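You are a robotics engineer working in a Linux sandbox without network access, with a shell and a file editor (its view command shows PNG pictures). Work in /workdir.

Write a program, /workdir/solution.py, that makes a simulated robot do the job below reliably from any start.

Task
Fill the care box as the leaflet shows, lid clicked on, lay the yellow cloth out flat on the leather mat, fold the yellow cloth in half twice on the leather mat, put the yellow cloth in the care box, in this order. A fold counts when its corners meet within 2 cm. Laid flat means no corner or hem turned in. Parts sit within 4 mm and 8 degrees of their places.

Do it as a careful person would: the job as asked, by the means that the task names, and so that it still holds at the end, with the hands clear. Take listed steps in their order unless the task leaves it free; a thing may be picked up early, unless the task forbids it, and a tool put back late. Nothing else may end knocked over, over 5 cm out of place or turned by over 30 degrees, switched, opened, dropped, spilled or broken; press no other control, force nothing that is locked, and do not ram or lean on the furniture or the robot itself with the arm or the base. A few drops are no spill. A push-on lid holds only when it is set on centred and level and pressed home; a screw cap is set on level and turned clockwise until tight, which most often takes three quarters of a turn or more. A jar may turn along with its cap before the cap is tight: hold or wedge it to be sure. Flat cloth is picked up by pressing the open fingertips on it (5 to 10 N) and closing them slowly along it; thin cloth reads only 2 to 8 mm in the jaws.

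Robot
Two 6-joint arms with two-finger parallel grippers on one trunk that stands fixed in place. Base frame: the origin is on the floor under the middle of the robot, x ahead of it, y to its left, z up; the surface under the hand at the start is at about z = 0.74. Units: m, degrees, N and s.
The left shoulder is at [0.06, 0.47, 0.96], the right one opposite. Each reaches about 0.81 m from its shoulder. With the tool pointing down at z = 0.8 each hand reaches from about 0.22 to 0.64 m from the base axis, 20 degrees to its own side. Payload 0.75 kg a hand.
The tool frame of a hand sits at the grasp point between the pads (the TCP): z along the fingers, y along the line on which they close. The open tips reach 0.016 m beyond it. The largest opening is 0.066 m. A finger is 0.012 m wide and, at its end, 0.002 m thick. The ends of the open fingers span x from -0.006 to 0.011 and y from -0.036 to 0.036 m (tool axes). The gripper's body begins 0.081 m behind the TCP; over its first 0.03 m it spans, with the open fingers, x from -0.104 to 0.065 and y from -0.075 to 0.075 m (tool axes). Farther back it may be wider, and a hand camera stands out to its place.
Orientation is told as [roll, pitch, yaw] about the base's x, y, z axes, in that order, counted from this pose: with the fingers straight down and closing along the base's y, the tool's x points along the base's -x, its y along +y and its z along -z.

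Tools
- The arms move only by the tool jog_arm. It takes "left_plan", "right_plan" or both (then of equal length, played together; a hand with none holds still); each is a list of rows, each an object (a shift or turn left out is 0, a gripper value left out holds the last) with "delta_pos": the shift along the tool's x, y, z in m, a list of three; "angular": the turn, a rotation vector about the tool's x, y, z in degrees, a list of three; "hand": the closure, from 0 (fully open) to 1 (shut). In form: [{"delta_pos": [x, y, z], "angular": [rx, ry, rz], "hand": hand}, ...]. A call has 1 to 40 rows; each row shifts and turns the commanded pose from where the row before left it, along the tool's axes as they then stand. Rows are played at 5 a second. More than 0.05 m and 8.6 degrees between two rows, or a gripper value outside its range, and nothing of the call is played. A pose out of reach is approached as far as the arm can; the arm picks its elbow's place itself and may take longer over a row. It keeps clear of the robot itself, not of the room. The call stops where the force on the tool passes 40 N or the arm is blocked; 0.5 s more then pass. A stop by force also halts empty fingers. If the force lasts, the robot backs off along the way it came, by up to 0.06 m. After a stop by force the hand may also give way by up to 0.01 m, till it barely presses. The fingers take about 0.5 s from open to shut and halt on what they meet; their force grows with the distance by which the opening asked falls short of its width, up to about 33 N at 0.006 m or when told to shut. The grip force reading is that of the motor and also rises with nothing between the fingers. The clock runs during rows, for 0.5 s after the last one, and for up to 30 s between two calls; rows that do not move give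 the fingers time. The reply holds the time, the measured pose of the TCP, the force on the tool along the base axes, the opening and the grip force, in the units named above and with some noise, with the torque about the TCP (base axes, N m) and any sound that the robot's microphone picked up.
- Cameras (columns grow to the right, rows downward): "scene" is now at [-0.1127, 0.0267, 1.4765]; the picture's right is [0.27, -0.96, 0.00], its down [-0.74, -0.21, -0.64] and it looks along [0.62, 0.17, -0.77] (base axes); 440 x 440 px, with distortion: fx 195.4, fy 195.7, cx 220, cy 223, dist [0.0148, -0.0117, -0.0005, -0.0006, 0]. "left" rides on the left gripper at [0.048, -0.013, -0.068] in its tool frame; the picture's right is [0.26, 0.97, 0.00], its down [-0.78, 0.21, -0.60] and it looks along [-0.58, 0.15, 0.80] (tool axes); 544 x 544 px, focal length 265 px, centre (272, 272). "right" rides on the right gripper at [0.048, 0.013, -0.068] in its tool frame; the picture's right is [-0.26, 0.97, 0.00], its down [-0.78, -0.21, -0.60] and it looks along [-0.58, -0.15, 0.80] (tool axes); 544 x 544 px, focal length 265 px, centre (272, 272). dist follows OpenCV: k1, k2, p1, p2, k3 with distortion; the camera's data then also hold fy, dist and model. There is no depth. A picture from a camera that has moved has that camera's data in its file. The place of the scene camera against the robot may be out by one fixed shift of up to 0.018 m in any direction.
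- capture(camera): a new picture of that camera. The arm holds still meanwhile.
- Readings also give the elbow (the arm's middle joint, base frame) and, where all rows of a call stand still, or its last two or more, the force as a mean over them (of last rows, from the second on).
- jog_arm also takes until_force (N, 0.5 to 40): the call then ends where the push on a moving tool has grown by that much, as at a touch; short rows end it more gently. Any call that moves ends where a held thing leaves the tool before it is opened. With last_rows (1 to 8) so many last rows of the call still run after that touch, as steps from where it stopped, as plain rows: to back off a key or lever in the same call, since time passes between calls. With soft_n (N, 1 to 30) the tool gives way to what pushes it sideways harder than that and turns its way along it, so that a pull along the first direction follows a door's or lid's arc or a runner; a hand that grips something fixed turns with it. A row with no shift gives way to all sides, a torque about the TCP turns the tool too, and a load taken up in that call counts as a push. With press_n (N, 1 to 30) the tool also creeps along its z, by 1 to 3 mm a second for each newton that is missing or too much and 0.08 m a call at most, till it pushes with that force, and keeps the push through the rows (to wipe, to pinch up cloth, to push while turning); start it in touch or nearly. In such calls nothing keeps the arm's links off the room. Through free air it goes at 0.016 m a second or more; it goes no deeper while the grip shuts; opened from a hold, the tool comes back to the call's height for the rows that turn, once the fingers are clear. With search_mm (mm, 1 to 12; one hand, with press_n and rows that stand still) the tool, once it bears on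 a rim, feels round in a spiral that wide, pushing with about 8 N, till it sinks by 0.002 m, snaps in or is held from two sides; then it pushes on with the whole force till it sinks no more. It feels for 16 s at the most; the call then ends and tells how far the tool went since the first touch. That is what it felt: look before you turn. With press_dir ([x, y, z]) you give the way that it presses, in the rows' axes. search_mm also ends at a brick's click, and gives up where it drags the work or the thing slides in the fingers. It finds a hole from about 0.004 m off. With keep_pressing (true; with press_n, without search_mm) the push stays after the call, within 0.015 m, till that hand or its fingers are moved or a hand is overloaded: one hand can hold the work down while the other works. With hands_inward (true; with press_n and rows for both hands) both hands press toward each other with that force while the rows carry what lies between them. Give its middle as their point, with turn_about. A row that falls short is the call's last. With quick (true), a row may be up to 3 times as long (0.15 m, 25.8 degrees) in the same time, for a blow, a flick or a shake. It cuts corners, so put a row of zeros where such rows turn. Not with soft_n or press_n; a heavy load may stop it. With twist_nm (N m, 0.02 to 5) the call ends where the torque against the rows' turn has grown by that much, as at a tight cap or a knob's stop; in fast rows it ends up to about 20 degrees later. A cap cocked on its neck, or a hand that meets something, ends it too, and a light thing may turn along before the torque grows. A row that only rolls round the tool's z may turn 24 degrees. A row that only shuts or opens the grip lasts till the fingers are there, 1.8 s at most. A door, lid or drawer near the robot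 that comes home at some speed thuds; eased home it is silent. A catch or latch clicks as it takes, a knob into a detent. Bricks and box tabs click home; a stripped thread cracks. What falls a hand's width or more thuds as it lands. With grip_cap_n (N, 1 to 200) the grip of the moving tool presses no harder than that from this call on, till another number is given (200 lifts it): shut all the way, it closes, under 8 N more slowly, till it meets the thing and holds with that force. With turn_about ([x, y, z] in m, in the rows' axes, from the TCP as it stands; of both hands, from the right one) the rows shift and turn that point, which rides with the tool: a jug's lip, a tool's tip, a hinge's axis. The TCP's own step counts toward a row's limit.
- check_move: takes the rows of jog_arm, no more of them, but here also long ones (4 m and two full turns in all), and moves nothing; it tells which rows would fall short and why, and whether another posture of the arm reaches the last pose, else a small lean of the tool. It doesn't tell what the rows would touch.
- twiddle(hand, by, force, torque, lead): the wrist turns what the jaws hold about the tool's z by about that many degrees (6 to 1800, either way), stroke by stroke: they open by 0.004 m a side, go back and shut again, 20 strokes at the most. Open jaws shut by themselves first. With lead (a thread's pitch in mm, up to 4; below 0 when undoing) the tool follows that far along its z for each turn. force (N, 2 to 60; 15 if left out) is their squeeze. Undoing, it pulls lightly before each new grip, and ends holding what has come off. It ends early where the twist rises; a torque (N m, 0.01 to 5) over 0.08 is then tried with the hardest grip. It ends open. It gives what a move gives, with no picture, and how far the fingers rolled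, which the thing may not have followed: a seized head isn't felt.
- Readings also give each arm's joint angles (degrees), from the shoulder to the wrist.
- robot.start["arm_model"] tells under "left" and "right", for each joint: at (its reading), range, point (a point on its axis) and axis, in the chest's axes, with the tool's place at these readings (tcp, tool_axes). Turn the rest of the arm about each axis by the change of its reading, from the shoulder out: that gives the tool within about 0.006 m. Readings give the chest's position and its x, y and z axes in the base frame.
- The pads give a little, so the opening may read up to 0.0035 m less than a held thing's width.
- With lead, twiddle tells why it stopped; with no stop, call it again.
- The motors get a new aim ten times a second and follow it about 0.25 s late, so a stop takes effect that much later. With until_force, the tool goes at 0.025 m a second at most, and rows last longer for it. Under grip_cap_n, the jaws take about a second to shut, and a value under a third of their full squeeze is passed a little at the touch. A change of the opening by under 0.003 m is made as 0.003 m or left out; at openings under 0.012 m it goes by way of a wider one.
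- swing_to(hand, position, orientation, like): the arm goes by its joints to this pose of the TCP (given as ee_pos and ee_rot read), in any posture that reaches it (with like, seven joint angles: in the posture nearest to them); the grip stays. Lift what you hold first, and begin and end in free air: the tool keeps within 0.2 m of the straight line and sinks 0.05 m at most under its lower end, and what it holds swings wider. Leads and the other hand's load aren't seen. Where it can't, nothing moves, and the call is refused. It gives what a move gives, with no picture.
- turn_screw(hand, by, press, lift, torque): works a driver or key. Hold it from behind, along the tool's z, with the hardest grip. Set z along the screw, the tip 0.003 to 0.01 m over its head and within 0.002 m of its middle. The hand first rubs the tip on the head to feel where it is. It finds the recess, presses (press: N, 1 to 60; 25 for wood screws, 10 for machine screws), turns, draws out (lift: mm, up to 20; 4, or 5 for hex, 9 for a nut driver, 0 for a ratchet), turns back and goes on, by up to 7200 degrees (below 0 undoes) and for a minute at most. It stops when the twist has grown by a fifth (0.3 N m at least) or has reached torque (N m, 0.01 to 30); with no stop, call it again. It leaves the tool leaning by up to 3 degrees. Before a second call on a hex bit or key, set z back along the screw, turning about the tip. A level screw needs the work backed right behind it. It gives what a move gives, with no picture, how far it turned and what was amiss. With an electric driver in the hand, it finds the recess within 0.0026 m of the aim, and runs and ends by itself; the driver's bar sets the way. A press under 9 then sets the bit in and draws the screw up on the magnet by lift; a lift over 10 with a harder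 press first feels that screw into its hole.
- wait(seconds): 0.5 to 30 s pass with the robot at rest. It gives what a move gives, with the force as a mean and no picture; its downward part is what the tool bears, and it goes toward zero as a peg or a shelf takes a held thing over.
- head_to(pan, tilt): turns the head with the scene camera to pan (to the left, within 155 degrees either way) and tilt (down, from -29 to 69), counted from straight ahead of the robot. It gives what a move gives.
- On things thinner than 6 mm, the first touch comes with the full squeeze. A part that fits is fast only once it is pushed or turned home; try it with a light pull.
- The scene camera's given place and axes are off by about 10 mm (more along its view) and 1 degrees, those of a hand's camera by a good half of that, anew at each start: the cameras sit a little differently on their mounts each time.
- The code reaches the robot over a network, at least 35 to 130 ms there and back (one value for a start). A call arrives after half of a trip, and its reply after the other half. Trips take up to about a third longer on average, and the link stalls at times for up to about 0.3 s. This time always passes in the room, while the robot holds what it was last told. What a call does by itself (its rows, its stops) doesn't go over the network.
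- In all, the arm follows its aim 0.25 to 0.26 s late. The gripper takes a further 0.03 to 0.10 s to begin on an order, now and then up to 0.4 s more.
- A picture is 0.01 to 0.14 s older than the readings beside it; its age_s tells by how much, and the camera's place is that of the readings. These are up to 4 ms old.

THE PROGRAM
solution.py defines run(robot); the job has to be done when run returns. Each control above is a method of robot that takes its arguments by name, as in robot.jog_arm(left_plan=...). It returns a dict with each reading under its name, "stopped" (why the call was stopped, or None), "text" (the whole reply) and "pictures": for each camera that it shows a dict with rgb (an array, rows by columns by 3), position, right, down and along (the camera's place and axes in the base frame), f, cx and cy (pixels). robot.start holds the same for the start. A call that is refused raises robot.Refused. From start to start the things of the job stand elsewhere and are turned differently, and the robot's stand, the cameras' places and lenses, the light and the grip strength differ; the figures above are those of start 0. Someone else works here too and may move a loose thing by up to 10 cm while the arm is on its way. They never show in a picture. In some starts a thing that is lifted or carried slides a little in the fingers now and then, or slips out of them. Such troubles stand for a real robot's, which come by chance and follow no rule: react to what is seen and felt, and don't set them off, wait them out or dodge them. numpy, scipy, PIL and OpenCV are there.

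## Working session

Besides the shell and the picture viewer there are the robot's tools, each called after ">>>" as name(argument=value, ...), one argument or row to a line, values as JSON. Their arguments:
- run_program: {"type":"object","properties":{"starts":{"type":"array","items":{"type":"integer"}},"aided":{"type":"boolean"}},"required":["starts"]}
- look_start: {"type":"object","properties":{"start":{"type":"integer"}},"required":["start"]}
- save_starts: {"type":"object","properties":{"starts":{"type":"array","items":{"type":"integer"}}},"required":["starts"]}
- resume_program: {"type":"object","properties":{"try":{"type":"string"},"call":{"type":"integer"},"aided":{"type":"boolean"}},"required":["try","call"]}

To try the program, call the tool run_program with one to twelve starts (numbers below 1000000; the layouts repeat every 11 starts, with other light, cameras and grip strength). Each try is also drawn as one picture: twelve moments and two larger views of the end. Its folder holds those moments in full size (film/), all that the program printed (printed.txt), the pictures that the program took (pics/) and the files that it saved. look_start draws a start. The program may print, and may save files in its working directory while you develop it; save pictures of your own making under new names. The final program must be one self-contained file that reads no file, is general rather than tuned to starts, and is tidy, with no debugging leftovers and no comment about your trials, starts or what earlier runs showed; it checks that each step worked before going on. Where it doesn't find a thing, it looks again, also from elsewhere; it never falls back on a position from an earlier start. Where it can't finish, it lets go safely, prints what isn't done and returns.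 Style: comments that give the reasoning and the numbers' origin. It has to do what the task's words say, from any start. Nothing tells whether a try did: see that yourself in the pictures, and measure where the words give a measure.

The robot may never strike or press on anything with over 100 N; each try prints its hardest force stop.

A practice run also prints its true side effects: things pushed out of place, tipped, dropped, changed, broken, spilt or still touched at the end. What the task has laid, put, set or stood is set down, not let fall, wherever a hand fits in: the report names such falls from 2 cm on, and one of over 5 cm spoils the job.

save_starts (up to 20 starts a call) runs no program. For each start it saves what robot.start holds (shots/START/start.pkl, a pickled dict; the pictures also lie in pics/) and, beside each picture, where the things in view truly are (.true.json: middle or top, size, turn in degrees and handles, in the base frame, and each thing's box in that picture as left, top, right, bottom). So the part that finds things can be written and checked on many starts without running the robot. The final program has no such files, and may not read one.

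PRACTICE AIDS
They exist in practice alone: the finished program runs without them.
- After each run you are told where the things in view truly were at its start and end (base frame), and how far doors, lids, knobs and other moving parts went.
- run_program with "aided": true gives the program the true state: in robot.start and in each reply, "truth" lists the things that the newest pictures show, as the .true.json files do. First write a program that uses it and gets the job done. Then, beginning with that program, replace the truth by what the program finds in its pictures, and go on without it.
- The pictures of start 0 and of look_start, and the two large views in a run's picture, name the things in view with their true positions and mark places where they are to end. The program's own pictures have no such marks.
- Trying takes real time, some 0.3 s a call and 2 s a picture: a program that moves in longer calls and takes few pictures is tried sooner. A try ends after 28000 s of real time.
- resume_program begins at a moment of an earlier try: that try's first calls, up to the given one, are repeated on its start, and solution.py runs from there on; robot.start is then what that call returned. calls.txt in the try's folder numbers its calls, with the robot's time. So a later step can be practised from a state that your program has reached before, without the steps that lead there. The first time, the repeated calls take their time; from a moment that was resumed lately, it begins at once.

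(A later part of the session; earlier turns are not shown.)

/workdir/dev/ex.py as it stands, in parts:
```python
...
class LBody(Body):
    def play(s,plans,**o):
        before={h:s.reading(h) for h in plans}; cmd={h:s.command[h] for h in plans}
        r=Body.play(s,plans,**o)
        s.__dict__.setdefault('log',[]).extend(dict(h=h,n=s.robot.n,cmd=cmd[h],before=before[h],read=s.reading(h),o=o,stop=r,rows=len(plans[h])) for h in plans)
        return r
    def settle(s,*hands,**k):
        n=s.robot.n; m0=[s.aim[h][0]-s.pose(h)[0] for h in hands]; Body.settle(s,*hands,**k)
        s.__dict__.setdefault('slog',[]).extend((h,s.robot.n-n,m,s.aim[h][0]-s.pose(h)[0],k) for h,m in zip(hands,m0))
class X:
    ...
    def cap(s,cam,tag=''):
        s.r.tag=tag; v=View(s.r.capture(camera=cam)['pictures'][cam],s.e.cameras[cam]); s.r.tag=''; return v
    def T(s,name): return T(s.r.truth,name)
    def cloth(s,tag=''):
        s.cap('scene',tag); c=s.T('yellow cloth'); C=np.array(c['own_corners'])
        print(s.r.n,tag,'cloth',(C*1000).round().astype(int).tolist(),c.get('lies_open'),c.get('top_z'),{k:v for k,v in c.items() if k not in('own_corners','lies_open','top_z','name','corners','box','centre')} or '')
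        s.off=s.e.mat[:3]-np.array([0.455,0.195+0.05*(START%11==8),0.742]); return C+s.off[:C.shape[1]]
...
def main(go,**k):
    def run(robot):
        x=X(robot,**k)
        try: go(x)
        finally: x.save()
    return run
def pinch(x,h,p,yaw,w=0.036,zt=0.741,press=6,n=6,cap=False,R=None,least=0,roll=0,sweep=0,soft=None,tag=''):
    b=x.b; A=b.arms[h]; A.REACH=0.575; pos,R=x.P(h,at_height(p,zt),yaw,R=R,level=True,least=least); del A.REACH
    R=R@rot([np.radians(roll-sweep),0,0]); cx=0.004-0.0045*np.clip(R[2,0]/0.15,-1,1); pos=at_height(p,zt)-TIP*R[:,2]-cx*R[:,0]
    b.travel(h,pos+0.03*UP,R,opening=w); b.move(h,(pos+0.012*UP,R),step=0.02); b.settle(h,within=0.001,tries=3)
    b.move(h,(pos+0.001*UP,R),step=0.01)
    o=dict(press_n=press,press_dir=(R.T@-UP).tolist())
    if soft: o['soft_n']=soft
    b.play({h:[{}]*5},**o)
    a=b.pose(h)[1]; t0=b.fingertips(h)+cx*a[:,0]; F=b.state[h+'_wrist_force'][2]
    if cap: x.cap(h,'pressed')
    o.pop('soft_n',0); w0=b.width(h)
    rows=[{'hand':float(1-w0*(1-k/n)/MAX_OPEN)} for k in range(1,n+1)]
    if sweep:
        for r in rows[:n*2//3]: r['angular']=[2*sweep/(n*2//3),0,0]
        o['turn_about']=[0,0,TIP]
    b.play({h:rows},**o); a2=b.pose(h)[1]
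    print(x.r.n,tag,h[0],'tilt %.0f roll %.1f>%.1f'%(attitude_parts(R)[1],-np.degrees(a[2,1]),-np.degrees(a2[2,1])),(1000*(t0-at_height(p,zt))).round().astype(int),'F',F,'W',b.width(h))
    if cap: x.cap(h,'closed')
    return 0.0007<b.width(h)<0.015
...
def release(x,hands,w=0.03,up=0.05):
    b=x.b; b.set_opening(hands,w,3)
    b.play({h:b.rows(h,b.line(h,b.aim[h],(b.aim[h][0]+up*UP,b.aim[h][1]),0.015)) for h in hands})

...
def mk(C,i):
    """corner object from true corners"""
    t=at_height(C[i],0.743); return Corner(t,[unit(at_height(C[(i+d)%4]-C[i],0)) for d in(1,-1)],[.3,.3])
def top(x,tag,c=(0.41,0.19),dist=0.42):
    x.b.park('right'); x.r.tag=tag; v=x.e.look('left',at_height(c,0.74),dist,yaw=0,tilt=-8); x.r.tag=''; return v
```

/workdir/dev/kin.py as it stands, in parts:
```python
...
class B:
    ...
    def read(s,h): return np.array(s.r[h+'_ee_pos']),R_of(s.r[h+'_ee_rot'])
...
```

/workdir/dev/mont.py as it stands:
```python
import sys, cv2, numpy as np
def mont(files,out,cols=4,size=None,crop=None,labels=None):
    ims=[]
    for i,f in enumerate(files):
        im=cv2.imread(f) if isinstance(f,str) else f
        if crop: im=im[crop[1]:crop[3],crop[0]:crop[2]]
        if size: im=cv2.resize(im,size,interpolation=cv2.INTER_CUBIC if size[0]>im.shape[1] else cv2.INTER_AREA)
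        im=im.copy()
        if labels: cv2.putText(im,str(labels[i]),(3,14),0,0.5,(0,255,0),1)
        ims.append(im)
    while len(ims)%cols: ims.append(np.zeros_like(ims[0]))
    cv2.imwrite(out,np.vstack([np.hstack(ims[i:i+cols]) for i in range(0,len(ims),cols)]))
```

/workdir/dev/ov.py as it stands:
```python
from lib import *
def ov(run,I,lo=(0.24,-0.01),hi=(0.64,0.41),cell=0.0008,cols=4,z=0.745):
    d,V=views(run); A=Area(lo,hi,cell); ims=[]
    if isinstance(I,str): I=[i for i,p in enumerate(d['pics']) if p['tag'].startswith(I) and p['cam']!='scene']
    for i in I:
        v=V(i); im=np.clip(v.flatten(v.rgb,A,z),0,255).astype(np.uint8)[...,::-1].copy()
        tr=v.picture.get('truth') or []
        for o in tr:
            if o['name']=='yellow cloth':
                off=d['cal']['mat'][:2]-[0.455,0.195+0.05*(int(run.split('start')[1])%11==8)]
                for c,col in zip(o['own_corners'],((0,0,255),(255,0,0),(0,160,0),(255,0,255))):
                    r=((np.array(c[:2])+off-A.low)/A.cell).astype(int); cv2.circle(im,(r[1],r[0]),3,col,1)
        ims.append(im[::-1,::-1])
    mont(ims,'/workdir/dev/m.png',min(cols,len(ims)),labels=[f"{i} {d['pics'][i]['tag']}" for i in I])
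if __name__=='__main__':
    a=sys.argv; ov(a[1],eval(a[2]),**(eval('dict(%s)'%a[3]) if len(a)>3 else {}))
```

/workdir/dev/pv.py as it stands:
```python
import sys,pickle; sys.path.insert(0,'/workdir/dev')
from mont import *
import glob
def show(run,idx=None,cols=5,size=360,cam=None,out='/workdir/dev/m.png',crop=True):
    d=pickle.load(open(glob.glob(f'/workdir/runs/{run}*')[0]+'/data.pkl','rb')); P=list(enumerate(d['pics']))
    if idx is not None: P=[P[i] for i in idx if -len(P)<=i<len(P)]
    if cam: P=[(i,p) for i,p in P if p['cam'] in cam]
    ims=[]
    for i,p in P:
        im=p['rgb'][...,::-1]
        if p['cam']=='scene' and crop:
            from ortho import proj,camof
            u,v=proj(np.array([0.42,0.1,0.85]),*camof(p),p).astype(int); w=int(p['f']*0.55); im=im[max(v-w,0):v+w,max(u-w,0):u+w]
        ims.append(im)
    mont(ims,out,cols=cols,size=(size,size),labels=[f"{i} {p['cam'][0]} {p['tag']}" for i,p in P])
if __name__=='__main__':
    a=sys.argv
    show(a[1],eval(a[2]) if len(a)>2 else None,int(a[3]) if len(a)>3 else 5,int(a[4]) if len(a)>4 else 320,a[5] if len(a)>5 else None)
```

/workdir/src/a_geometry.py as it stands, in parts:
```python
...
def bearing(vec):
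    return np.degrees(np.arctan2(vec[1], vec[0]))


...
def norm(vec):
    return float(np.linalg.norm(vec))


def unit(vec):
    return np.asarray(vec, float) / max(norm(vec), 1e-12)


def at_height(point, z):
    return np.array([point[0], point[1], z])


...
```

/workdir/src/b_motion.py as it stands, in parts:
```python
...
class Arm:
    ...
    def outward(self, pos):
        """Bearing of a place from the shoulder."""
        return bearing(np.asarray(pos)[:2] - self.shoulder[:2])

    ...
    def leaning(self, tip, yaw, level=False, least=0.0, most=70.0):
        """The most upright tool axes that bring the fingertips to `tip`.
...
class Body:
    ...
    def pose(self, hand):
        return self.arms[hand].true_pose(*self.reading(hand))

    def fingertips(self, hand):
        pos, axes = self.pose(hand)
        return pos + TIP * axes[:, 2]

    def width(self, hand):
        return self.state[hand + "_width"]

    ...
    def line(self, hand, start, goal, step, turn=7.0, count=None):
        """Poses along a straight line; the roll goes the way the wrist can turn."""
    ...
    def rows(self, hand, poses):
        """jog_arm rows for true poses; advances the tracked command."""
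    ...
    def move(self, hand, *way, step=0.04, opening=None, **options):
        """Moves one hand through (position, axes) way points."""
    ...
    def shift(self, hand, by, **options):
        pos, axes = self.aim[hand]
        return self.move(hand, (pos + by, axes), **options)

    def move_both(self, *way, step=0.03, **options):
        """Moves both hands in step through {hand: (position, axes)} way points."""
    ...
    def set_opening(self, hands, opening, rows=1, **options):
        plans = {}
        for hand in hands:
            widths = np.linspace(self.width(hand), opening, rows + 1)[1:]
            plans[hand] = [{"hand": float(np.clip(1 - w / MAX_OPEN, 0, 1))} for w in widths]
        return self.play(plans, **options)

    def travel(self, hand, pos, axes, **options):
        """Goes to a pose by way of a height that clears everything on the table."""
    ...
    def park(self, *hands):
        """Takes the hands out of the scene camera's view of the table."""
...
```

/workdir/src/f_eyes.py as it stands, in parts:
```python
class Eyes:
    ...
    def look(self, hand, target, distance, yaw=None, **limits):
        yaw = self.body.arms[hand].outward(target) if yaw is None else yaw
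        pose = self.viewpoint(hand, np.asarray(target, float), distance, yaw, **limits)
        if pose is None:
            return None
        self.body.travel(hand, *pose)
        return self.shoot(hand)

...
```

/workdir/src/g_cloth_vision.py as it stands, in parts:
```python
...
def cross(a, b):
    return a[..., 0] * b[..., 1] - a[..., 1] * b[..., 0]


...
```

View /workdir/dev/m.png

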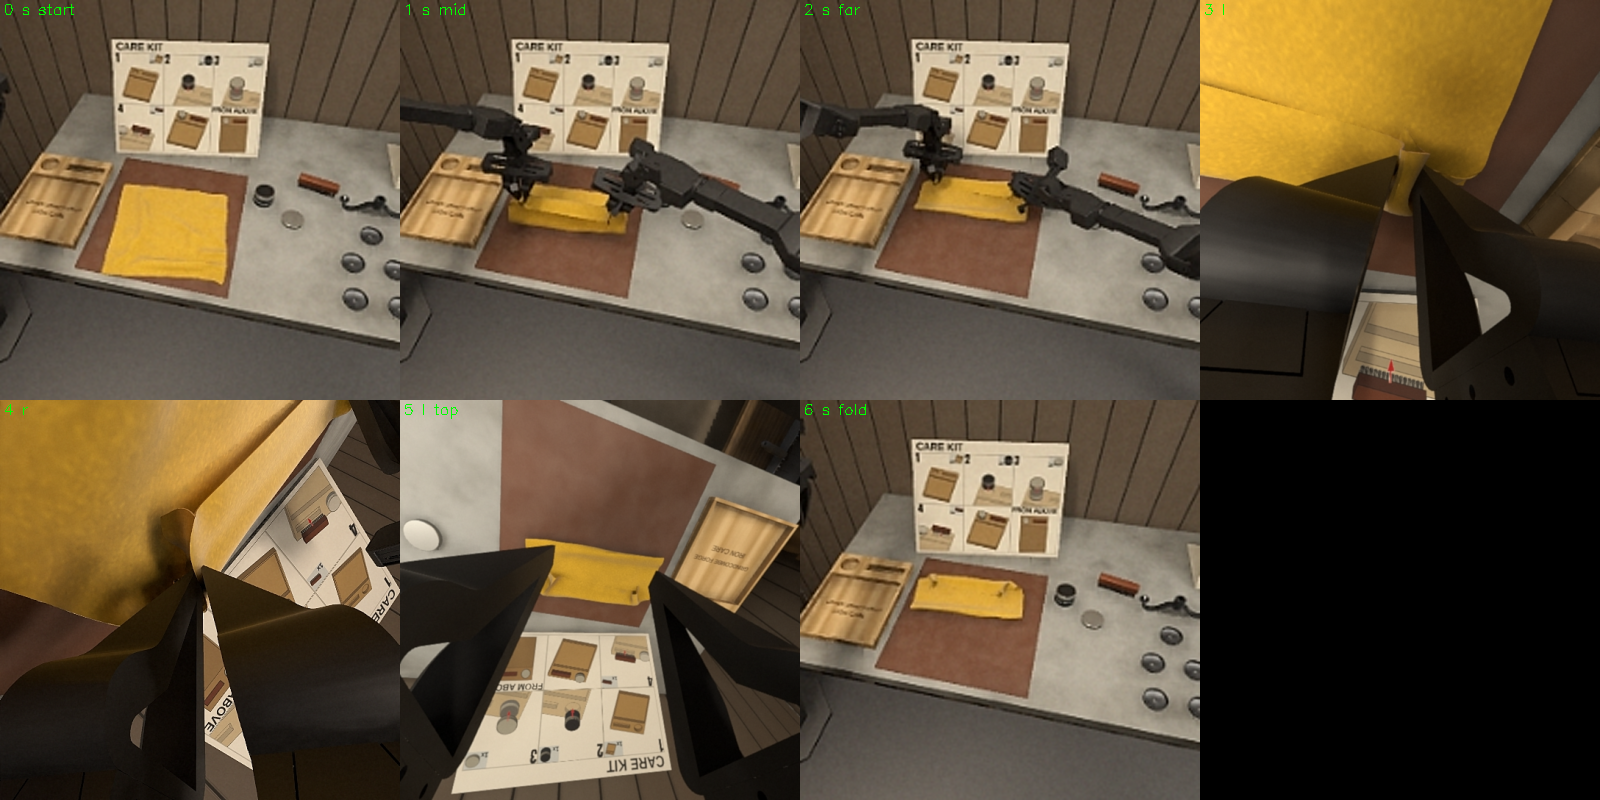

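```bash
cd /workdir; cat >> dev/ex.py <<'EOF'
def slide(x,h,p0,p1,zt=0.744,press=4,w=0.0,yaw=None,tag=''):
    b=x.b; A=b.arms[h]; A.REACH=0.57; p0=at_height(p0,zt); p1=at_height(p1,zt)
    yaw=A.outward(p0) if yaw is None else yaw
    far=max((p0,p1),key=lambda p:norm((p-A.shoulder)[:2])); R=A.leaning(far,yaw,w>0); del A.REACH
    cx=0.004-0.0045*np.clip(R[2,0]/0.15,-1,1); pos=p0-TIP*R[:,2]-cx*R[:,0]
    b.travel(h,pos+0.03*UP,R,opening=w); b.move(h,(pos+0.008*UP,R),step=0.02); b.settle(h,within=0.002,tries=2); b.move(h,(pos+0.001*UP,R),step=0.01)
    o=dict(press_n=press,press_dir=(R.T@-UP).tolist()); n=int(np.ceil(norm(p1-p0)/0.006))
    b.play({h:[{}]*3+[{'delta_pos':(R.T@(p1-p0)/n).tolist()}]*n},**o)
    t=b.fingertips(h)+cx*R[:,0]; print(x.r.n,tag,'slide miss',(1000*(t-p1)).round(),b.state[h+'_wrist_force'])
    b.shift(h,0.03*UP,step=0.015)
EOF
cat > solution.py <<'EOF'
import sys; sys.path.insert(0,'/workdir/dev')
from ex import *
def go(x):
    b,e=x.b,x.e; C=x.cloth('start')
    G=np.array([[.575,.335,.743],[.575,.035,.743],[.275,.035,.743],[.275,.335,.743]]); c=G.mean(0)
    for i,h in((3,'left'),(0,'left'),(1,'left'),(2,'right')):
        k=mk(C,i); p0=k.tip+0.028*k.inward; p1=G[i]+0.024*unit(c-G[i])
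        slide(x,h,p0,p1); b.park(h); C=x.cloth('slid')
    top(x,'top'); b.park(); C=x.cloth('flat')
run=main(go)
EOF
```

```text
(no output)
```

>>> resume_program(
  try="021_start0",
  call=150,
  aided=true,
)

```text
start 0: the program ran to its end; ended at 248 s after 40 calls; force stops 0; side effects: none; picture: runs/025_start0/film.png
truly, at the start (base frame, m): care box middle [0.435, 0.39, 0.753], turned -28.0 degrees; polish tin middle [0.567, -0.036, 0.759], turned -91.0 degrees; polish brush middle [0.638, -0.175, 0.757], turned 77.0 degrees; polish tin lid middle [0.513, -0.116, 0.745], turned -83.0 degrees; yellow cloth middle [0.389, -0.132, 0.758], its own corners [[0.358, -0.022, 0.741], [0.364, -0.124, 0.741], [0.49, -0.228, 0.741], [0.319, -0.151, 0.741]], 24% lying open; leather mat top [0.455, 0.195, 0.742], turned -90.0 degrees; care box top [0.418, 0.357, 0.747], turned -28.0 degrees; long candle arm middle [0.31, -0.595, 0.769], turned -90.0 degrees; candlestick foot middle [0.49, -0.595, 0.819], turned -90.0 degrees; drip pan middle [0.41, -0.355, 0.745], turned -90.0 degrees; drip pan middle [0.315, -0.355, 0.745], turned -90.0 degrees
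truly, at the end (base frame, m): care box middle [0.452, 0.504, 0.751], turned -89.0 degrees; polish tin middle [0.567, -0.036, 0.759], turned -91.0 degrees; polish brush middle [0.638, -0.175, 0.757], turned 77.0 degrees; polish tin lid middle [0.513, -0.116, 0.745], turned -83.0 degrees; yellow cloth middle [0.436, 0.17, 0.743], its own corners [[0.588, 0.316, 0.743], [0.575, 0.025, 0.743], [0.282, 0.029, 0.743], [0.299, 0.318, 0.746]], 97% lying open; leather mat top [0.455, 0.195, 0.742], turned -90.0 degrees; care box top [0.415, 0.504, 0.745], turned -89.0 degrees; drip pan middle [0.315, -0.355, 0.745], turned -90.0 degrees; flat offcut middle [0.265, 0.752, 0.888], turned -173.0 degrees; drip pan middle [0.41, -0.355, 0.745], turned -90.0 degrees; long candle arm middle [0.31, -0.595, 0.769], turned -90.0 degrees; drip pan middle [0.315, -0.26, 0.745], turned -90.0 degrees; drip pan middle [0.41, -0.26, 0.745], turned -90.0 degrees; drip pan middle [0.5, -0.307, 0.745], turned -90.0 degrees; candlestick foot middle [0.49, -0.595, 0.819], turned -90.0 degrees; short candle arm middle [0.585, -0.32, 0.767], turned -90.0 degrees
1 start cloth [[543, 348, 743], [559, 60, 743], [290, 30, 743], [257, 308, 746]] 0.91 0.757 
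7  slide miss [ 2. -5. -0.] [0.7, -2.8, 5.5]
10 slid cloth [[550, 347, 743], [559, 60, 743], [271, 42, 746], [267, 327, 746]] 0.94 0.754 
15  slide miss [3. 1. 0.] [-9.0, 2.4, 6.2]
18 slid cloth [[582, 336, 743], [558, 50, 743], [273, 57, 748], [289, 342, 746]] 0.95 0.751 
24  slide miss [ 3.  0. -0.] [-9.4, 8.4, 5.8]
27 slid cloth [[594, 324, 743], [583, 31, 743], [290, 38, 743], [304, 322, 746]] 0.97 0.75 
32  slide miss [10.  1. -1.] [6.1, 10.5, 9.1]
35 slid cloth [[588, 316, 743], [575, 25, 743], [282, 29, 743], [299, 318, 746]] 0.97 0.75 
40 flat cloth [[588, 316, 743], [575, 25, 743], [282, 29, 743], [299, 318, 746]] 0.97 0.75
```

```bash
cd /workdir; cd dev; python3 ov.py 025_start0 "'top'" 'cell=0.0006'
```

```text
(no output)
```

View /workdir/dev/m.png

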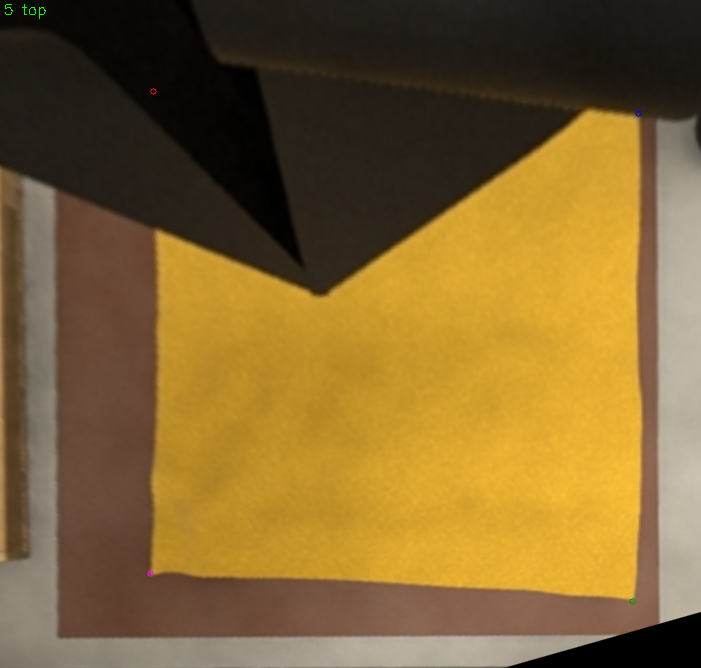

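```bash
cd /workdir; tail -2 runs/025_start0/calls.txt | cut -c1-200; cat > solution.py <<'EOF'
import sys; sys.path.insert(0,'/workdir/dev')
from ex import *
def go(x):
    b,e=x.b,x.e; C=x.cloth('start')
    L,Rr=(C[0]+C[3])/2,(C[1]+C[2])/2; u=unit(at_height(L-Rr,0)); yaw=bearing(u)
    ok=[pinch(x,'left',L-0.02*u,yaw-180,w=0.05,press=7,zt=0.743,cap=True),pinch(x,'right',Rr+0.02*u,yaw,w=0.05,press=7,zt=0.743,least=30,cap=True)]
    x.cloth('pinched')
    if not all(ok): return
    p0={h:b.pose(h) for h in HANDS}; v=np.cross(UP,u)   # v points to the robot
    def at(d,z): return {h:(p0[h][0]+d*v+z*UP,p0[h][1]) for h in HANDS}
    b.move_both(at(0,0.08),step=0.015); x.cloth('half')
    b.move_both(at(0,0.165),step=0.015); x.cloth('up')
    b.move_both(at(0.01,0.135),at(0.05,0.095),step=0.012); x.cloth('down1')
    b.move_both(at(0.1,0.045),at(0.135,0.012),step=0.012); x.cloth('down2'); x.cap('left'); x.cap('right')
    release(x,HANDS,0.04); b.set_opening(HANDS,0.066); top(x,'top',c=(0.36,0.17)); b.park(); x.cloth('fold')
run=main(go)
EOF
```

```text
189 248.2 s jog_arm
190 248.3 s capture
```

>>> resume_program(
  try="025_start0",
  call=190,
  aided=true,
)

```text
start 0: the program ran to its end; ended at 303 s after 41 calls; force stops 0; side effects: none; picture: runs/026_start0/film.png
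truly, at the start (base frame, m): care box middle [0.435, 0.39, 0.753], turned -28.0 degrees; polish tin middle [0.567, -0.036, 0.759], turned -91.0 degrees; polish brush middle [0.638, -0.175, 0.757], turned 77.0 degrees; polish tin lid middle [0.513, -0.116, 0.745], turned -83.0 degrees; yellow cloth middle [0.389, -0.132, 0.758], its own corners [[0.358, -0.022, 0.741], [0.364, -0.124, 0.741], [0.49, -0.228, 0.741], [0.319, -0.151, 0.741]], 24% lying open; leather mat top [0.455, 0.195, 0.742], turned -90.0 degrees; care box top [0.418, 0.357, 0.747], turned -28.0 degrees; long candle arm middle [0.31, -0.595, 0.769], turned -90.0 degrees; candlestick foot middle [0.49, -0.595, 0.819], turned -90.0 degrees; drip pan middle [0.41, -0.355, 0.745], turned -90.0 degrees; drip pan middle [0.315, -0.355, 0.745], turned -90.0 degrees
truly, at the end (base frame, m): care box middle [0.452, 0.504, 0.751], turned -89.0 degrees; polish tin middle [0.567, -0.036, 0.759], turned -91.0 degrees; polish brush middle [0.638, -0.175, 0.757], turned 77.0 degrees; polish tin lid middle [0.513, -0.116, 0.745], turned -83.0 degrees; yellow cloth middle [0.398, 0.119, 0.746], its own corners [[0.565, 0.197, 0.743], [0.383, -0.032, 0.744], [0.377, -0.041, 0.741], [0.303, 0.219, 0.746]], 59% lying open; leather mat top [0.455, 0.195, 0.742], turned -90.0 degrees; care box top [0.415, 0.504, 0.745], turned -89.0 degrees; drip pan middle [0.315, -0.355, 0.745], turned -90.0 degrees; flat offcut middle [0.265, 0.752, 0.888], turned -173.0 degrees; drip pan middle [0.41, -0.355, 0.745], turned -90.0 degrees; long candle arm middle [0.31, -0.595, 0.769], turned -90.0 degrees; drip pan middle [0.315, -0.26, 0.745], turned -90.0 degrees; drip pan middle [0.41, -0.26, 0.745], turned -90.0 degrees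; drip pan middle [0.5, -0.307, 0.745], turned -90.0 degrees; candlestick foot middle [0.49, -0.595, 0.819], turned -90.0 degrees; short candle arm middle [0.585, -0.32, 0.767], turned -90.0 degrees
1 start cloth [[588, 316, 743], [575, 25, 743], [282, 29, 743], [299, 318, 746]] 0.97 0.75 
STOP 10 stopped in row 5 (left hand): the held thing left the tool; the commanded pose is now the measured one
10  l tilt 0 roll -0.4>-0.3 [0 0 1] F 11.3 W 0.0085
20  r tilt 30 roll 0.4>0.5 [3 0 0] F 7.6 W 0.0018
22 pinched cloth [[576, 318, 743], [556, 23, 743], [317, 21, 743], [314, 315, 746]] 0.86 0.758 
24 half cloth [[581, 296, 743], [532, 6, 741], [344, -2, 741], [299, 286, 747]] 0.81 0.82 
26 up cloth [[568, 222, 743], [484, -25, 815], [447, -10, 789], [304, 210, 746]] 0.52 0.905 
28 down1 cloth [[568, 222, 743], [433, -30, 760], [443, -20, 753], [304, 210, 746]] 0.52 0.836 
30 down2 cloth [[565, 197, 743], [382, -30, 767], [390, -20, 767], [303, 219, 746]] 0.57 0.771 
41 fold cloth [[565, 197, 743], [383, -32, 744], [377, -41, 741], [303, 219, 746]] 0.59 0.771
```

```bash
cd /workdir; python3 dev/pv.py 026_start0 'range(1,16)' 5 340; sed -n '196,204p' runs/026_start0/calls.txt | cut -c1-250
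```

```text
196 255.4 s jog_arm
197 256.5 s jog_arm
198 258.1 s jog_arm
199 258.2 s capture
200 260.7 s jog_arm
201 260.8 s capture
202 264.6 s jog_arm
203 265.4 s jog_arm
204 266.2 s jog_arm
```

View /workdir/dev/m.png

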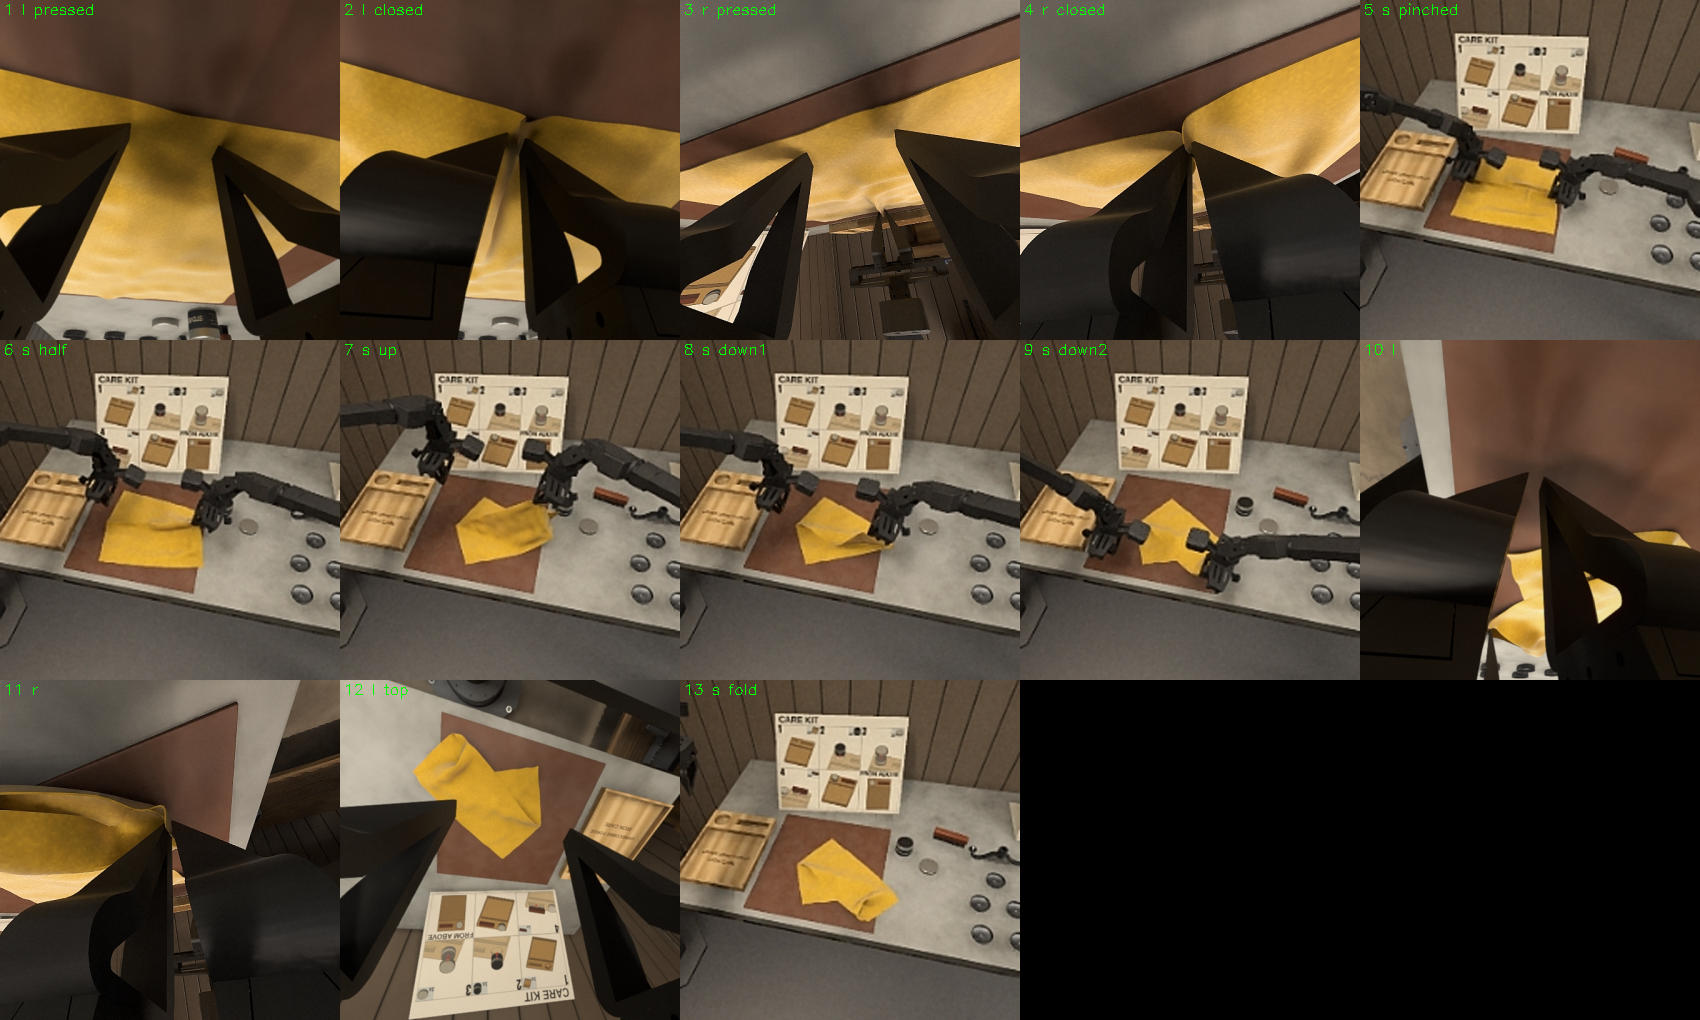

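```bash
cd /workdir; python3 - <<'EOF'
s=open('dev/ex.py').read()
s=s.replace("""    b.play({h:rows},**o); a2=b.pose(h)[1]
""","""    if b.play({h:rows},**o): b.play({h:[{'hand':1.0},{}]},**o)
    a2=b.pose(h)[1]
""")
s=s.replace("'F',F,'W',b.width(h))","'F',F,'W',b.width(h),b.state[h+'_finger_force'])")
open('dev/ex.py','w').write(s)
EOF
sed -i 's/,cap=True//g' solution.py
```

```text
(no output)
```

>>> resume_program(
  try="025_start0",
  call=190,
  aided=true,
)

```text
start 0: the program ran to its end; ended at 308 s after 37 calls; force stops 0; side effects: none; picture: runs/027_start0/film.png
truly, at the start (base frame, m): care box middle [0.435, 0.39, 0.753], turned -28.0 degrees; polish tin middle [0.567, -0.036, 0.759], turned -91.0 degrees; polish brush middle [0.638, -0.175, 0.757], turned 77.0 degrees; polish tin lid middle [0.513, -0.116, 0.745], turned -83.0 degrees; yellow cloth middle [0.389, -0.132, 0.758], its own corners [[0.358, -0.022, 0.741], [0.364, -0.124, 0.741], [0.49, -0.228, 0.741], [0.319, -0.151, 0.741]], 24% lying open; leather mat top [0.455, 0.195, 0.742], turned -90.0 degrees; care box top [0.418, 0.357, 0.747], turned -28.0 degrees; long candle arm middle [0.31, -0.595, 0.769], turned -90.0 degrees; candlestick foot middle [0.49, -0.595, 0.819], turned -90.0 degrees; drip pan middle [0.41, -0.355, 0.745], turned -90.0 degrees; drip pan middle [0.315, -0.355, 0.745], turned -90.0 degrees
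truly, at the end (base frame, m): care box middle [0.452, 0.504, 0.751], turned -89.0 degrees; polish tin middle [0.567, -0.036, 0.759], turned -91.0 degrees; polish brush middle [0.638, -0.175, 0.757], turned 77.0 degrees; polish tin lid middle [0.513, -0.116, 0.745], turned -83.0 degrees; yellow cloth middle [0.354, 0.173, 0.745], its own corners [[0.435, 0.319, 0.743], [0.407, 0.027, 0.743], [0.377, 0.02, 0.743], [0.401, 0.313, 0.743]], 49% lying open; leather mat top [0.455, 0.195, 0.742], turned -90.0 degrees; care box top [0.415, 0.504, 0.745], turned -89.0 degrees; drip pan middle [0.315, -0.355, 0.745], turned -90.0 degrees; drip pan middle [0.41, -0.355, 0.745], turned -90.0 degrees; flat offcut middle [0.265, 0.752, 0.888], turned -173.0 degrees; long candle arm middle [0.31, -0.595, 0.769], turned -90.0 degrees; drip pan middle [0.315, -0.26, 0.745], turned -90.0 degrees; drip pan middle [0.41, -0.26, 0.745], turned -90.0 degrees; drip pan middle [0.5, -0.307, 0.745], turned -90.0 degrees; candlestick foot middle [0.49, -0.595, 0.819], turned -90.0 degrees; short candle arm middle [0.585, -0.32, 0.767], turned -90.0 degrees
1 start cloth [[588, 316, 743], [575, 25, 743], [282, 29, 743], [299, 318, 746]] 0.97 0.75 
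9  l tilt 0 roll -0.0>-0.3 [0 0 1] F 11.2 W 0.0067 5.8
17  r tilt 30 roll 0.3>0.7 [4 3 0] F 7.4 W 0.0022 24.3
18 pinched cloth [[575, 315, 743], [536, 23, 743], [324, 19, 743], [318, 312, 746]] 0.81 0.764 
20 half cloth [[535, 313, 743], [503, 23, 743], [346, 20, 743], [340, 305, 748]] 0.6 0.827 
22 up cloth [[430, 316, 769], [437, 33, 780], [402, 19, 784], [430, 307, 767]] 0.12 0.912 
24 down1 cloth [[422, 317, 743], [418, 34, 743], [400, 21, 743], [412, 308, 743]] 0.27 0.846 
26 down2 cloth [[436, 320, 743], [407, 27, 743], [377, 21, 743], [401, 313, 743]] 0.47 0.767 
37 fold cloth [[435, 319, 743], [407, 27, 743], [377, 20, 743], [401, 313, 743]] 0.49 0.765
```

```bash
cd /workdir; python3 dev/pv.py 027_start0 'range(1,11)' 5 340
```

```text
(no output)
```

View /workdir/dev/m.png

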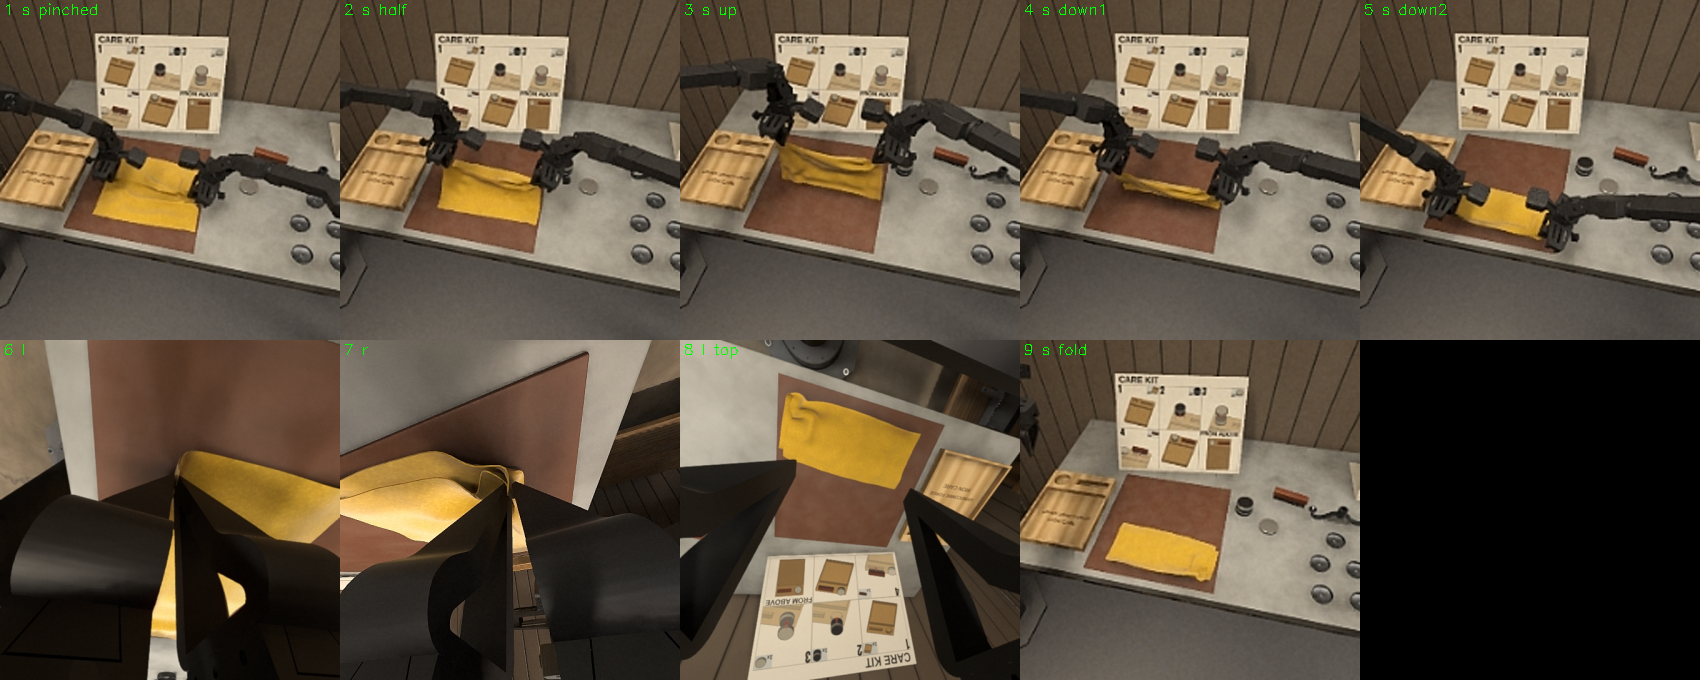

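```bash
cd /workdir; cat >> dev/ex.py <<'EOF'
def nextjob():
    f='/workdir/dev/queue.txt'; L=[l for l in open(f).read().split('\n') if l.strip()]
    open(f,'w').write('\n'.join(L[1:])); print('JOB',L[0]); return eval('dict(%s)'%L[0])
def laydown(x,hands,v,theta,L=0.135,end=0.012,drag=0.0,log=True,top=0.165):
    """hands hold a crest; lift, then lay down moving along v"""
    b=x.b; p0={h:(b.fingertips(h),b.pose(h)[1]) for h in hands}; ax=np.cross(UP,v)
    def at(d,z,th=0):
        g={}
        for h in hands:
            R=rot(np.radians(th)*ax)@p0[h][1]; g[h]=(p0[h][0]+d*v+z*UP-TIP*R[:,2],R)
        return g
    def go(*way,step):
        if len(hands)==2: b.move_both(*way,step=step)
        else: b.move(hands[0],*[w[hands[0]] for w in way],step=step)
    go(at(0,top),step=0.015)
    if log: x.cloth('up')
    go(*[at(0.01+(L+drag-0.01)*t,L+(end-L)*t,theta*t) for t in np.linspace(0,1,6)],step=0.012)
    if log: x.cloth('down')
def letgo(x,hands,w=0.02,back=0.04):
    b=x.b; b.set_opening(hands,w,3)
    b.play({h:b.rows(h,b.line(h,b.aim[h],(b.aim[h][0]-back*b.aim[h][1][:,2],b.aim[h][1]),0.012)) for h in hands})
def gaps(C,pairs): print('gaps',[((C[i]-C[j])[:2]*1000).round().astype(int).tolist() for i,j in pairs])
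EOF
cat > solution.py <<'EOF'
import sys; sys.path.insert(0,'/workdir/dev')
from ex import *
def go(x):
    J=nextjob(); b,e=x.b,x.e; C=x.cloth('start')
    L,Rr=(C[0]+C[3])/2,(C[1]+C[2])/2; u=unit(at_height(L-Rr,0)); yaw=bearing(u); v=np.cross(UP,u); inn=J.get('inn',0.02); s=-J.get('bias',0)*v; w=J.get('w',0.05)
    ok=[pinch(x,'left',L-inn*u+s,yaw-180,w=w,press=7,zt=0.743),pinch(x,'right',Rr+inn*u+s,yaw,w=w,press=7,zt=0.743,least=J.get('least',30))]
    x.cloth('pinched')
    if not all(ok): return
    laydown(x,HANDS,v,J['theta'],end=J.get('end',0.012),drag=J.get('drag',0)); x.cap('left'); x.cap('right')
    letgo(x,HANDS); b.set_opening(HANDS,0.066); top(x,'top',c=(0.39,0.17)); C=x.cloth('fold'); gaps(C,[(0,3),(1,2)])
    x.e.look('left',C[0],0.12,yaw=175,tilt=0,floor=0.05); x.e.look('left',C[0],0.12,yaw=0,tilt=0,floor=0.05); b.park()
run=main(go)
EOF
cat > dev/queue.txt <<'EOF'
theta=45,end=0.016
theta=45,end=0.016,inn=0.012,w=0.044,least=20,bias=0.007
EOF
```

```text
(no output)
```

>>> resume_program(
  try="025_start0",
  call=190,
  aided=true,
)

```text
start 0: the program ran to its end; ended at 321 s after 39 calls; force stops 0; side effects: none; picture: runs/028_start0/film.png
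truly, at the start (base frame, m): care box middle [0.435, 0.39, 0.753], turned -28.0 degrees; polish tin middle [0.567, -0.036, 0.759], turned -91.0 degrees; polish brush middle [0.638, -0.175, 0.757], turned 77.0 degrees; polish tin lid middle [0.513, -0.116, 0.745], turned -83.0 degrees; yellow cloth middle [0.389, -0.132, 0.758], its own corners [[0.358, -0.022, 0.741], [0.364, -0.124, 0.741], [0.49, -0.228, 0.741], [0.319, -0.151, 0.741]], 24% lying open; leather mat top [0.455, 0.195, 0.742], turned -90.0 degrees; care box top [0.418, 0.357, 0.747], turned -28.0 degrees; long candle arm middle [0.31, -0.595, 0.769], turned -90.0 degrees; candlestick foot middle [0.49, -0.595, 0.819], turned -90.0 degrees; drip pan middle [0.41, -0.355, 0.745], turned -90.0 degrees; drip pan middle [0.315, -0.355, 0.745], turned -90.0 degrees
truly, at the end (base frame, m): care box middle [0.452, 0.504, 0.751], turned -89.0 degrees; polish tin middle [0.567, -0.036, 0.759], turned -91.0 degrees; polish brush middle [0.638, -0.175, 0.757], turned 77.0 degrees; polish tin lid middle [0.513, -0.116, 0.745], turned -83.0 degrees; yellow cloth middle [0.362, 0.174, 0.745], its own corners [[0.448, 0.316, 0.743], [0.419, 0.028, 0.743], [0.413, 0.021, 0.743], [0.439, 0.31, 0.743]], 49% lying open; leather mat top [0.455, 0.195, 0.742], turned -90.0 degrees; care box top [0.415, 0.504, 0.745], turned -89.0 degrees; flat offcut middle [0.265, 0.752, 0.888], turned -173.0 degrees; drip pan middle [0.315, -0.355, 0.745], turned -90.0 degrees; drip pan middle [0.41, -0.355, 0.745], turned -90.0 degrees; long candle arm middle [0.31, -0.595, 0.769], turned -90.0 degrees; drip pan middle [0.315, -0.26, 0.745], turned -90.0 degrees; drip pan middle [0.41, -0.26, 0.745], turned -90.0 degrees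; drip pan middle [0.5, -0.307, 0.745], turned -90.0 degrees; candlestick foot middle [0.49, -0.595, 0.819], turned -90.0 degrees; large forged hook middle [0.07, 0.73, 0.883], turned -172.0 degrees
JOB theta=45,end=0.016
1 start cloth [[588, 316, 743], [575, 25, 743], [282, 29, 743], [299, 318, 746]] 0.97 0.75 
9  l tilt 0 roll -0.4>-0.3 [1 0 1] F 11.5 W 0.0018 33.5
17  r tilt 30 roll 0.3>0.5 [3 4 0] F 8.5 W 0.0022 32.8
18 pinched cloth [[575, 317, 743], [541, 25, 743], [314, 21, 743], [314, 316, 747]] 0.84 0.77 
20 up cloth [[444, 318, 765], [462, 41, 779], [432, 19, 780], [439, 311, 766]] 0.1 0.913 
22 down cloth [[449, 316, 743], [418, 29, 743], [412, 22, 743], [439, 310, 743]] 0.45 0.78 
32 fold cloth [[448, 316, 743], [419, 28, 743], [413, 21, 743], [439, 310, 743]] 0.49 0.773 
gaps [[9, 6], [6, 7]]
```

>>> resume_program(
  try="025_start0",
  call=190,
  aided=true,
)

```text
start 0: the program ran to its end; ended at 320 s after 38 calls; force stops 0; side effects: none; picture: runs/029_start0/film.png
truly, at the start (base frame, m): care box middle [0.435, 0.39, 0.753], turned -28.0 degrees; polish tin middle [0.567, -0.036, 0.759], turned -91.0 degrees; polish brush middle [0.638, -0.175, 0.757], turned 77.0 degrees; polish tin lid middle [0.513, -0.116, 0.745], turned -83.0 degrees; yellow cloth middle [0.389, -0.132, 0.758], its own corners [[0.358, -0.022, 0.741], [0.364, -0.124, 0.741], [0.49, -0.228, 0.741], [0.319, -0.151, 0.741]], 24% lying open; leather mat top [0.455, 0.195, 0.742], turned -90.0 degrees; care box top [0.418, 0.357, 0.747], turned -28.0 degrees; long candle arm middle [0.31, -0.595, 0.769], turned -90.0 degrees; candlestick foot middle [0.49, -0.595, 0.819], turned -90.0 degrees; drip pan middle [0.41, -0.355, 0.745], turned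 -90.0 degrees; drip pan middle [0.315, -0.355, 0.745], turned -90.0 degrees
truly, at the end (base frame, m): care box middle [0.452, 0.504, 0.751], turned -89.0 degrees; polish tin middle [0.567, -0.036, 0.759], turned -91.0 degrees; polish brush middle [0.638, -0.175, 0.757], turned 77.0 degrees; polish tin lid middle [0.513, -0.116, 0.745], turned -83.0 degrees; yellow cloth middle [0.373, 0.177, 0.744], its own corners [[0.438, 0.332, 0.743], [0.441, 0.04, 0.743], [0.429, 0.022, 0.743], [0.454, 0.309, 0.743]], 52% lying open; leather mat top [0.455, 0.195, 0.742], turned -90.0 degrees; care box top [0.415, 0.504, 0.745], turned -89.0 degrees; drip pan middle [0.315, -0.355, 0.745], turned -90.0 degrees; flat offcut middle [0.265, 0.752, 0.888], turned -173.0 degrees; drip pan middle [0.41, -0.355, 0.745], turned -90.0 degrees; long candle arm middle [0.31, -0.595, 0.769], turned -90.0 degrees; drip pan middle [0.315, -0.26, 0.745], turned -90.0 degrees; drip pan middle [0.41, -0.26, 0.745], turned -90.0 degrees; drip pan middle [0.5, -0.307, 0.745], turned -90.0 degrees; candlestick foot middle [0.49, -0.595, 0.819], turned -90.0 degrees; short candle arm middle [0.585, -0.32, 0.767], turned -90.0 degrees
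JOB theta=45,end=0.016,inn=0.012,w=0.044,least=20,bias=0.007
1 start cloth [[588, 316, 743], [575, 25, 743], [282, 29, 743], [299, 318, 746]] 0.97 0.75 
8  l tilt 0 roll -0.2>-0.2 [1 1 1] F 8.6 W 0.002 32.7
16  r tilt 20 roll 0.2>0.3 [3 2 0] F 9.2 W 0.0065 4.2
17 pinched cloth [[568, 323, 743], [562, 28, 743], [305, 24, 743], [308, 319, 746]] 0.89 0.761 
19 up cloth [[448, 330, 783], [462, 40, 770], [434, 19, 765], [442, 309, 751]] 0.13 0.912 
21 down cloth [[437, 332, 743], [441, 40, 743], [429, 22, 743], [454, 310, 743]] 0.5 0.776 
31 fold cloth [[438, 332, 743], [441, 40, 743], [429, 22, 743], [454, 309, 743]] 0.52 0.758 
gaps [[-16, 23], [12, 18]]
```

```bash
cd /workdir; python3 dev/pv.py 028_start0 'range(4,10)' 6 320; cp dev/m.png dev/m2.png;  python3 dev/pv.py 029_start0 'range(4,10)' 6 320; python3 -c "
import cv2,numpy as np
cv2.imwrite('/workdir/dev/m.png',np.vstack([cv2.imread('/workdir/dev/m2.png'),cv2.imread('/workdir/dev/m.png')]))"
```

```text
(no output)
```

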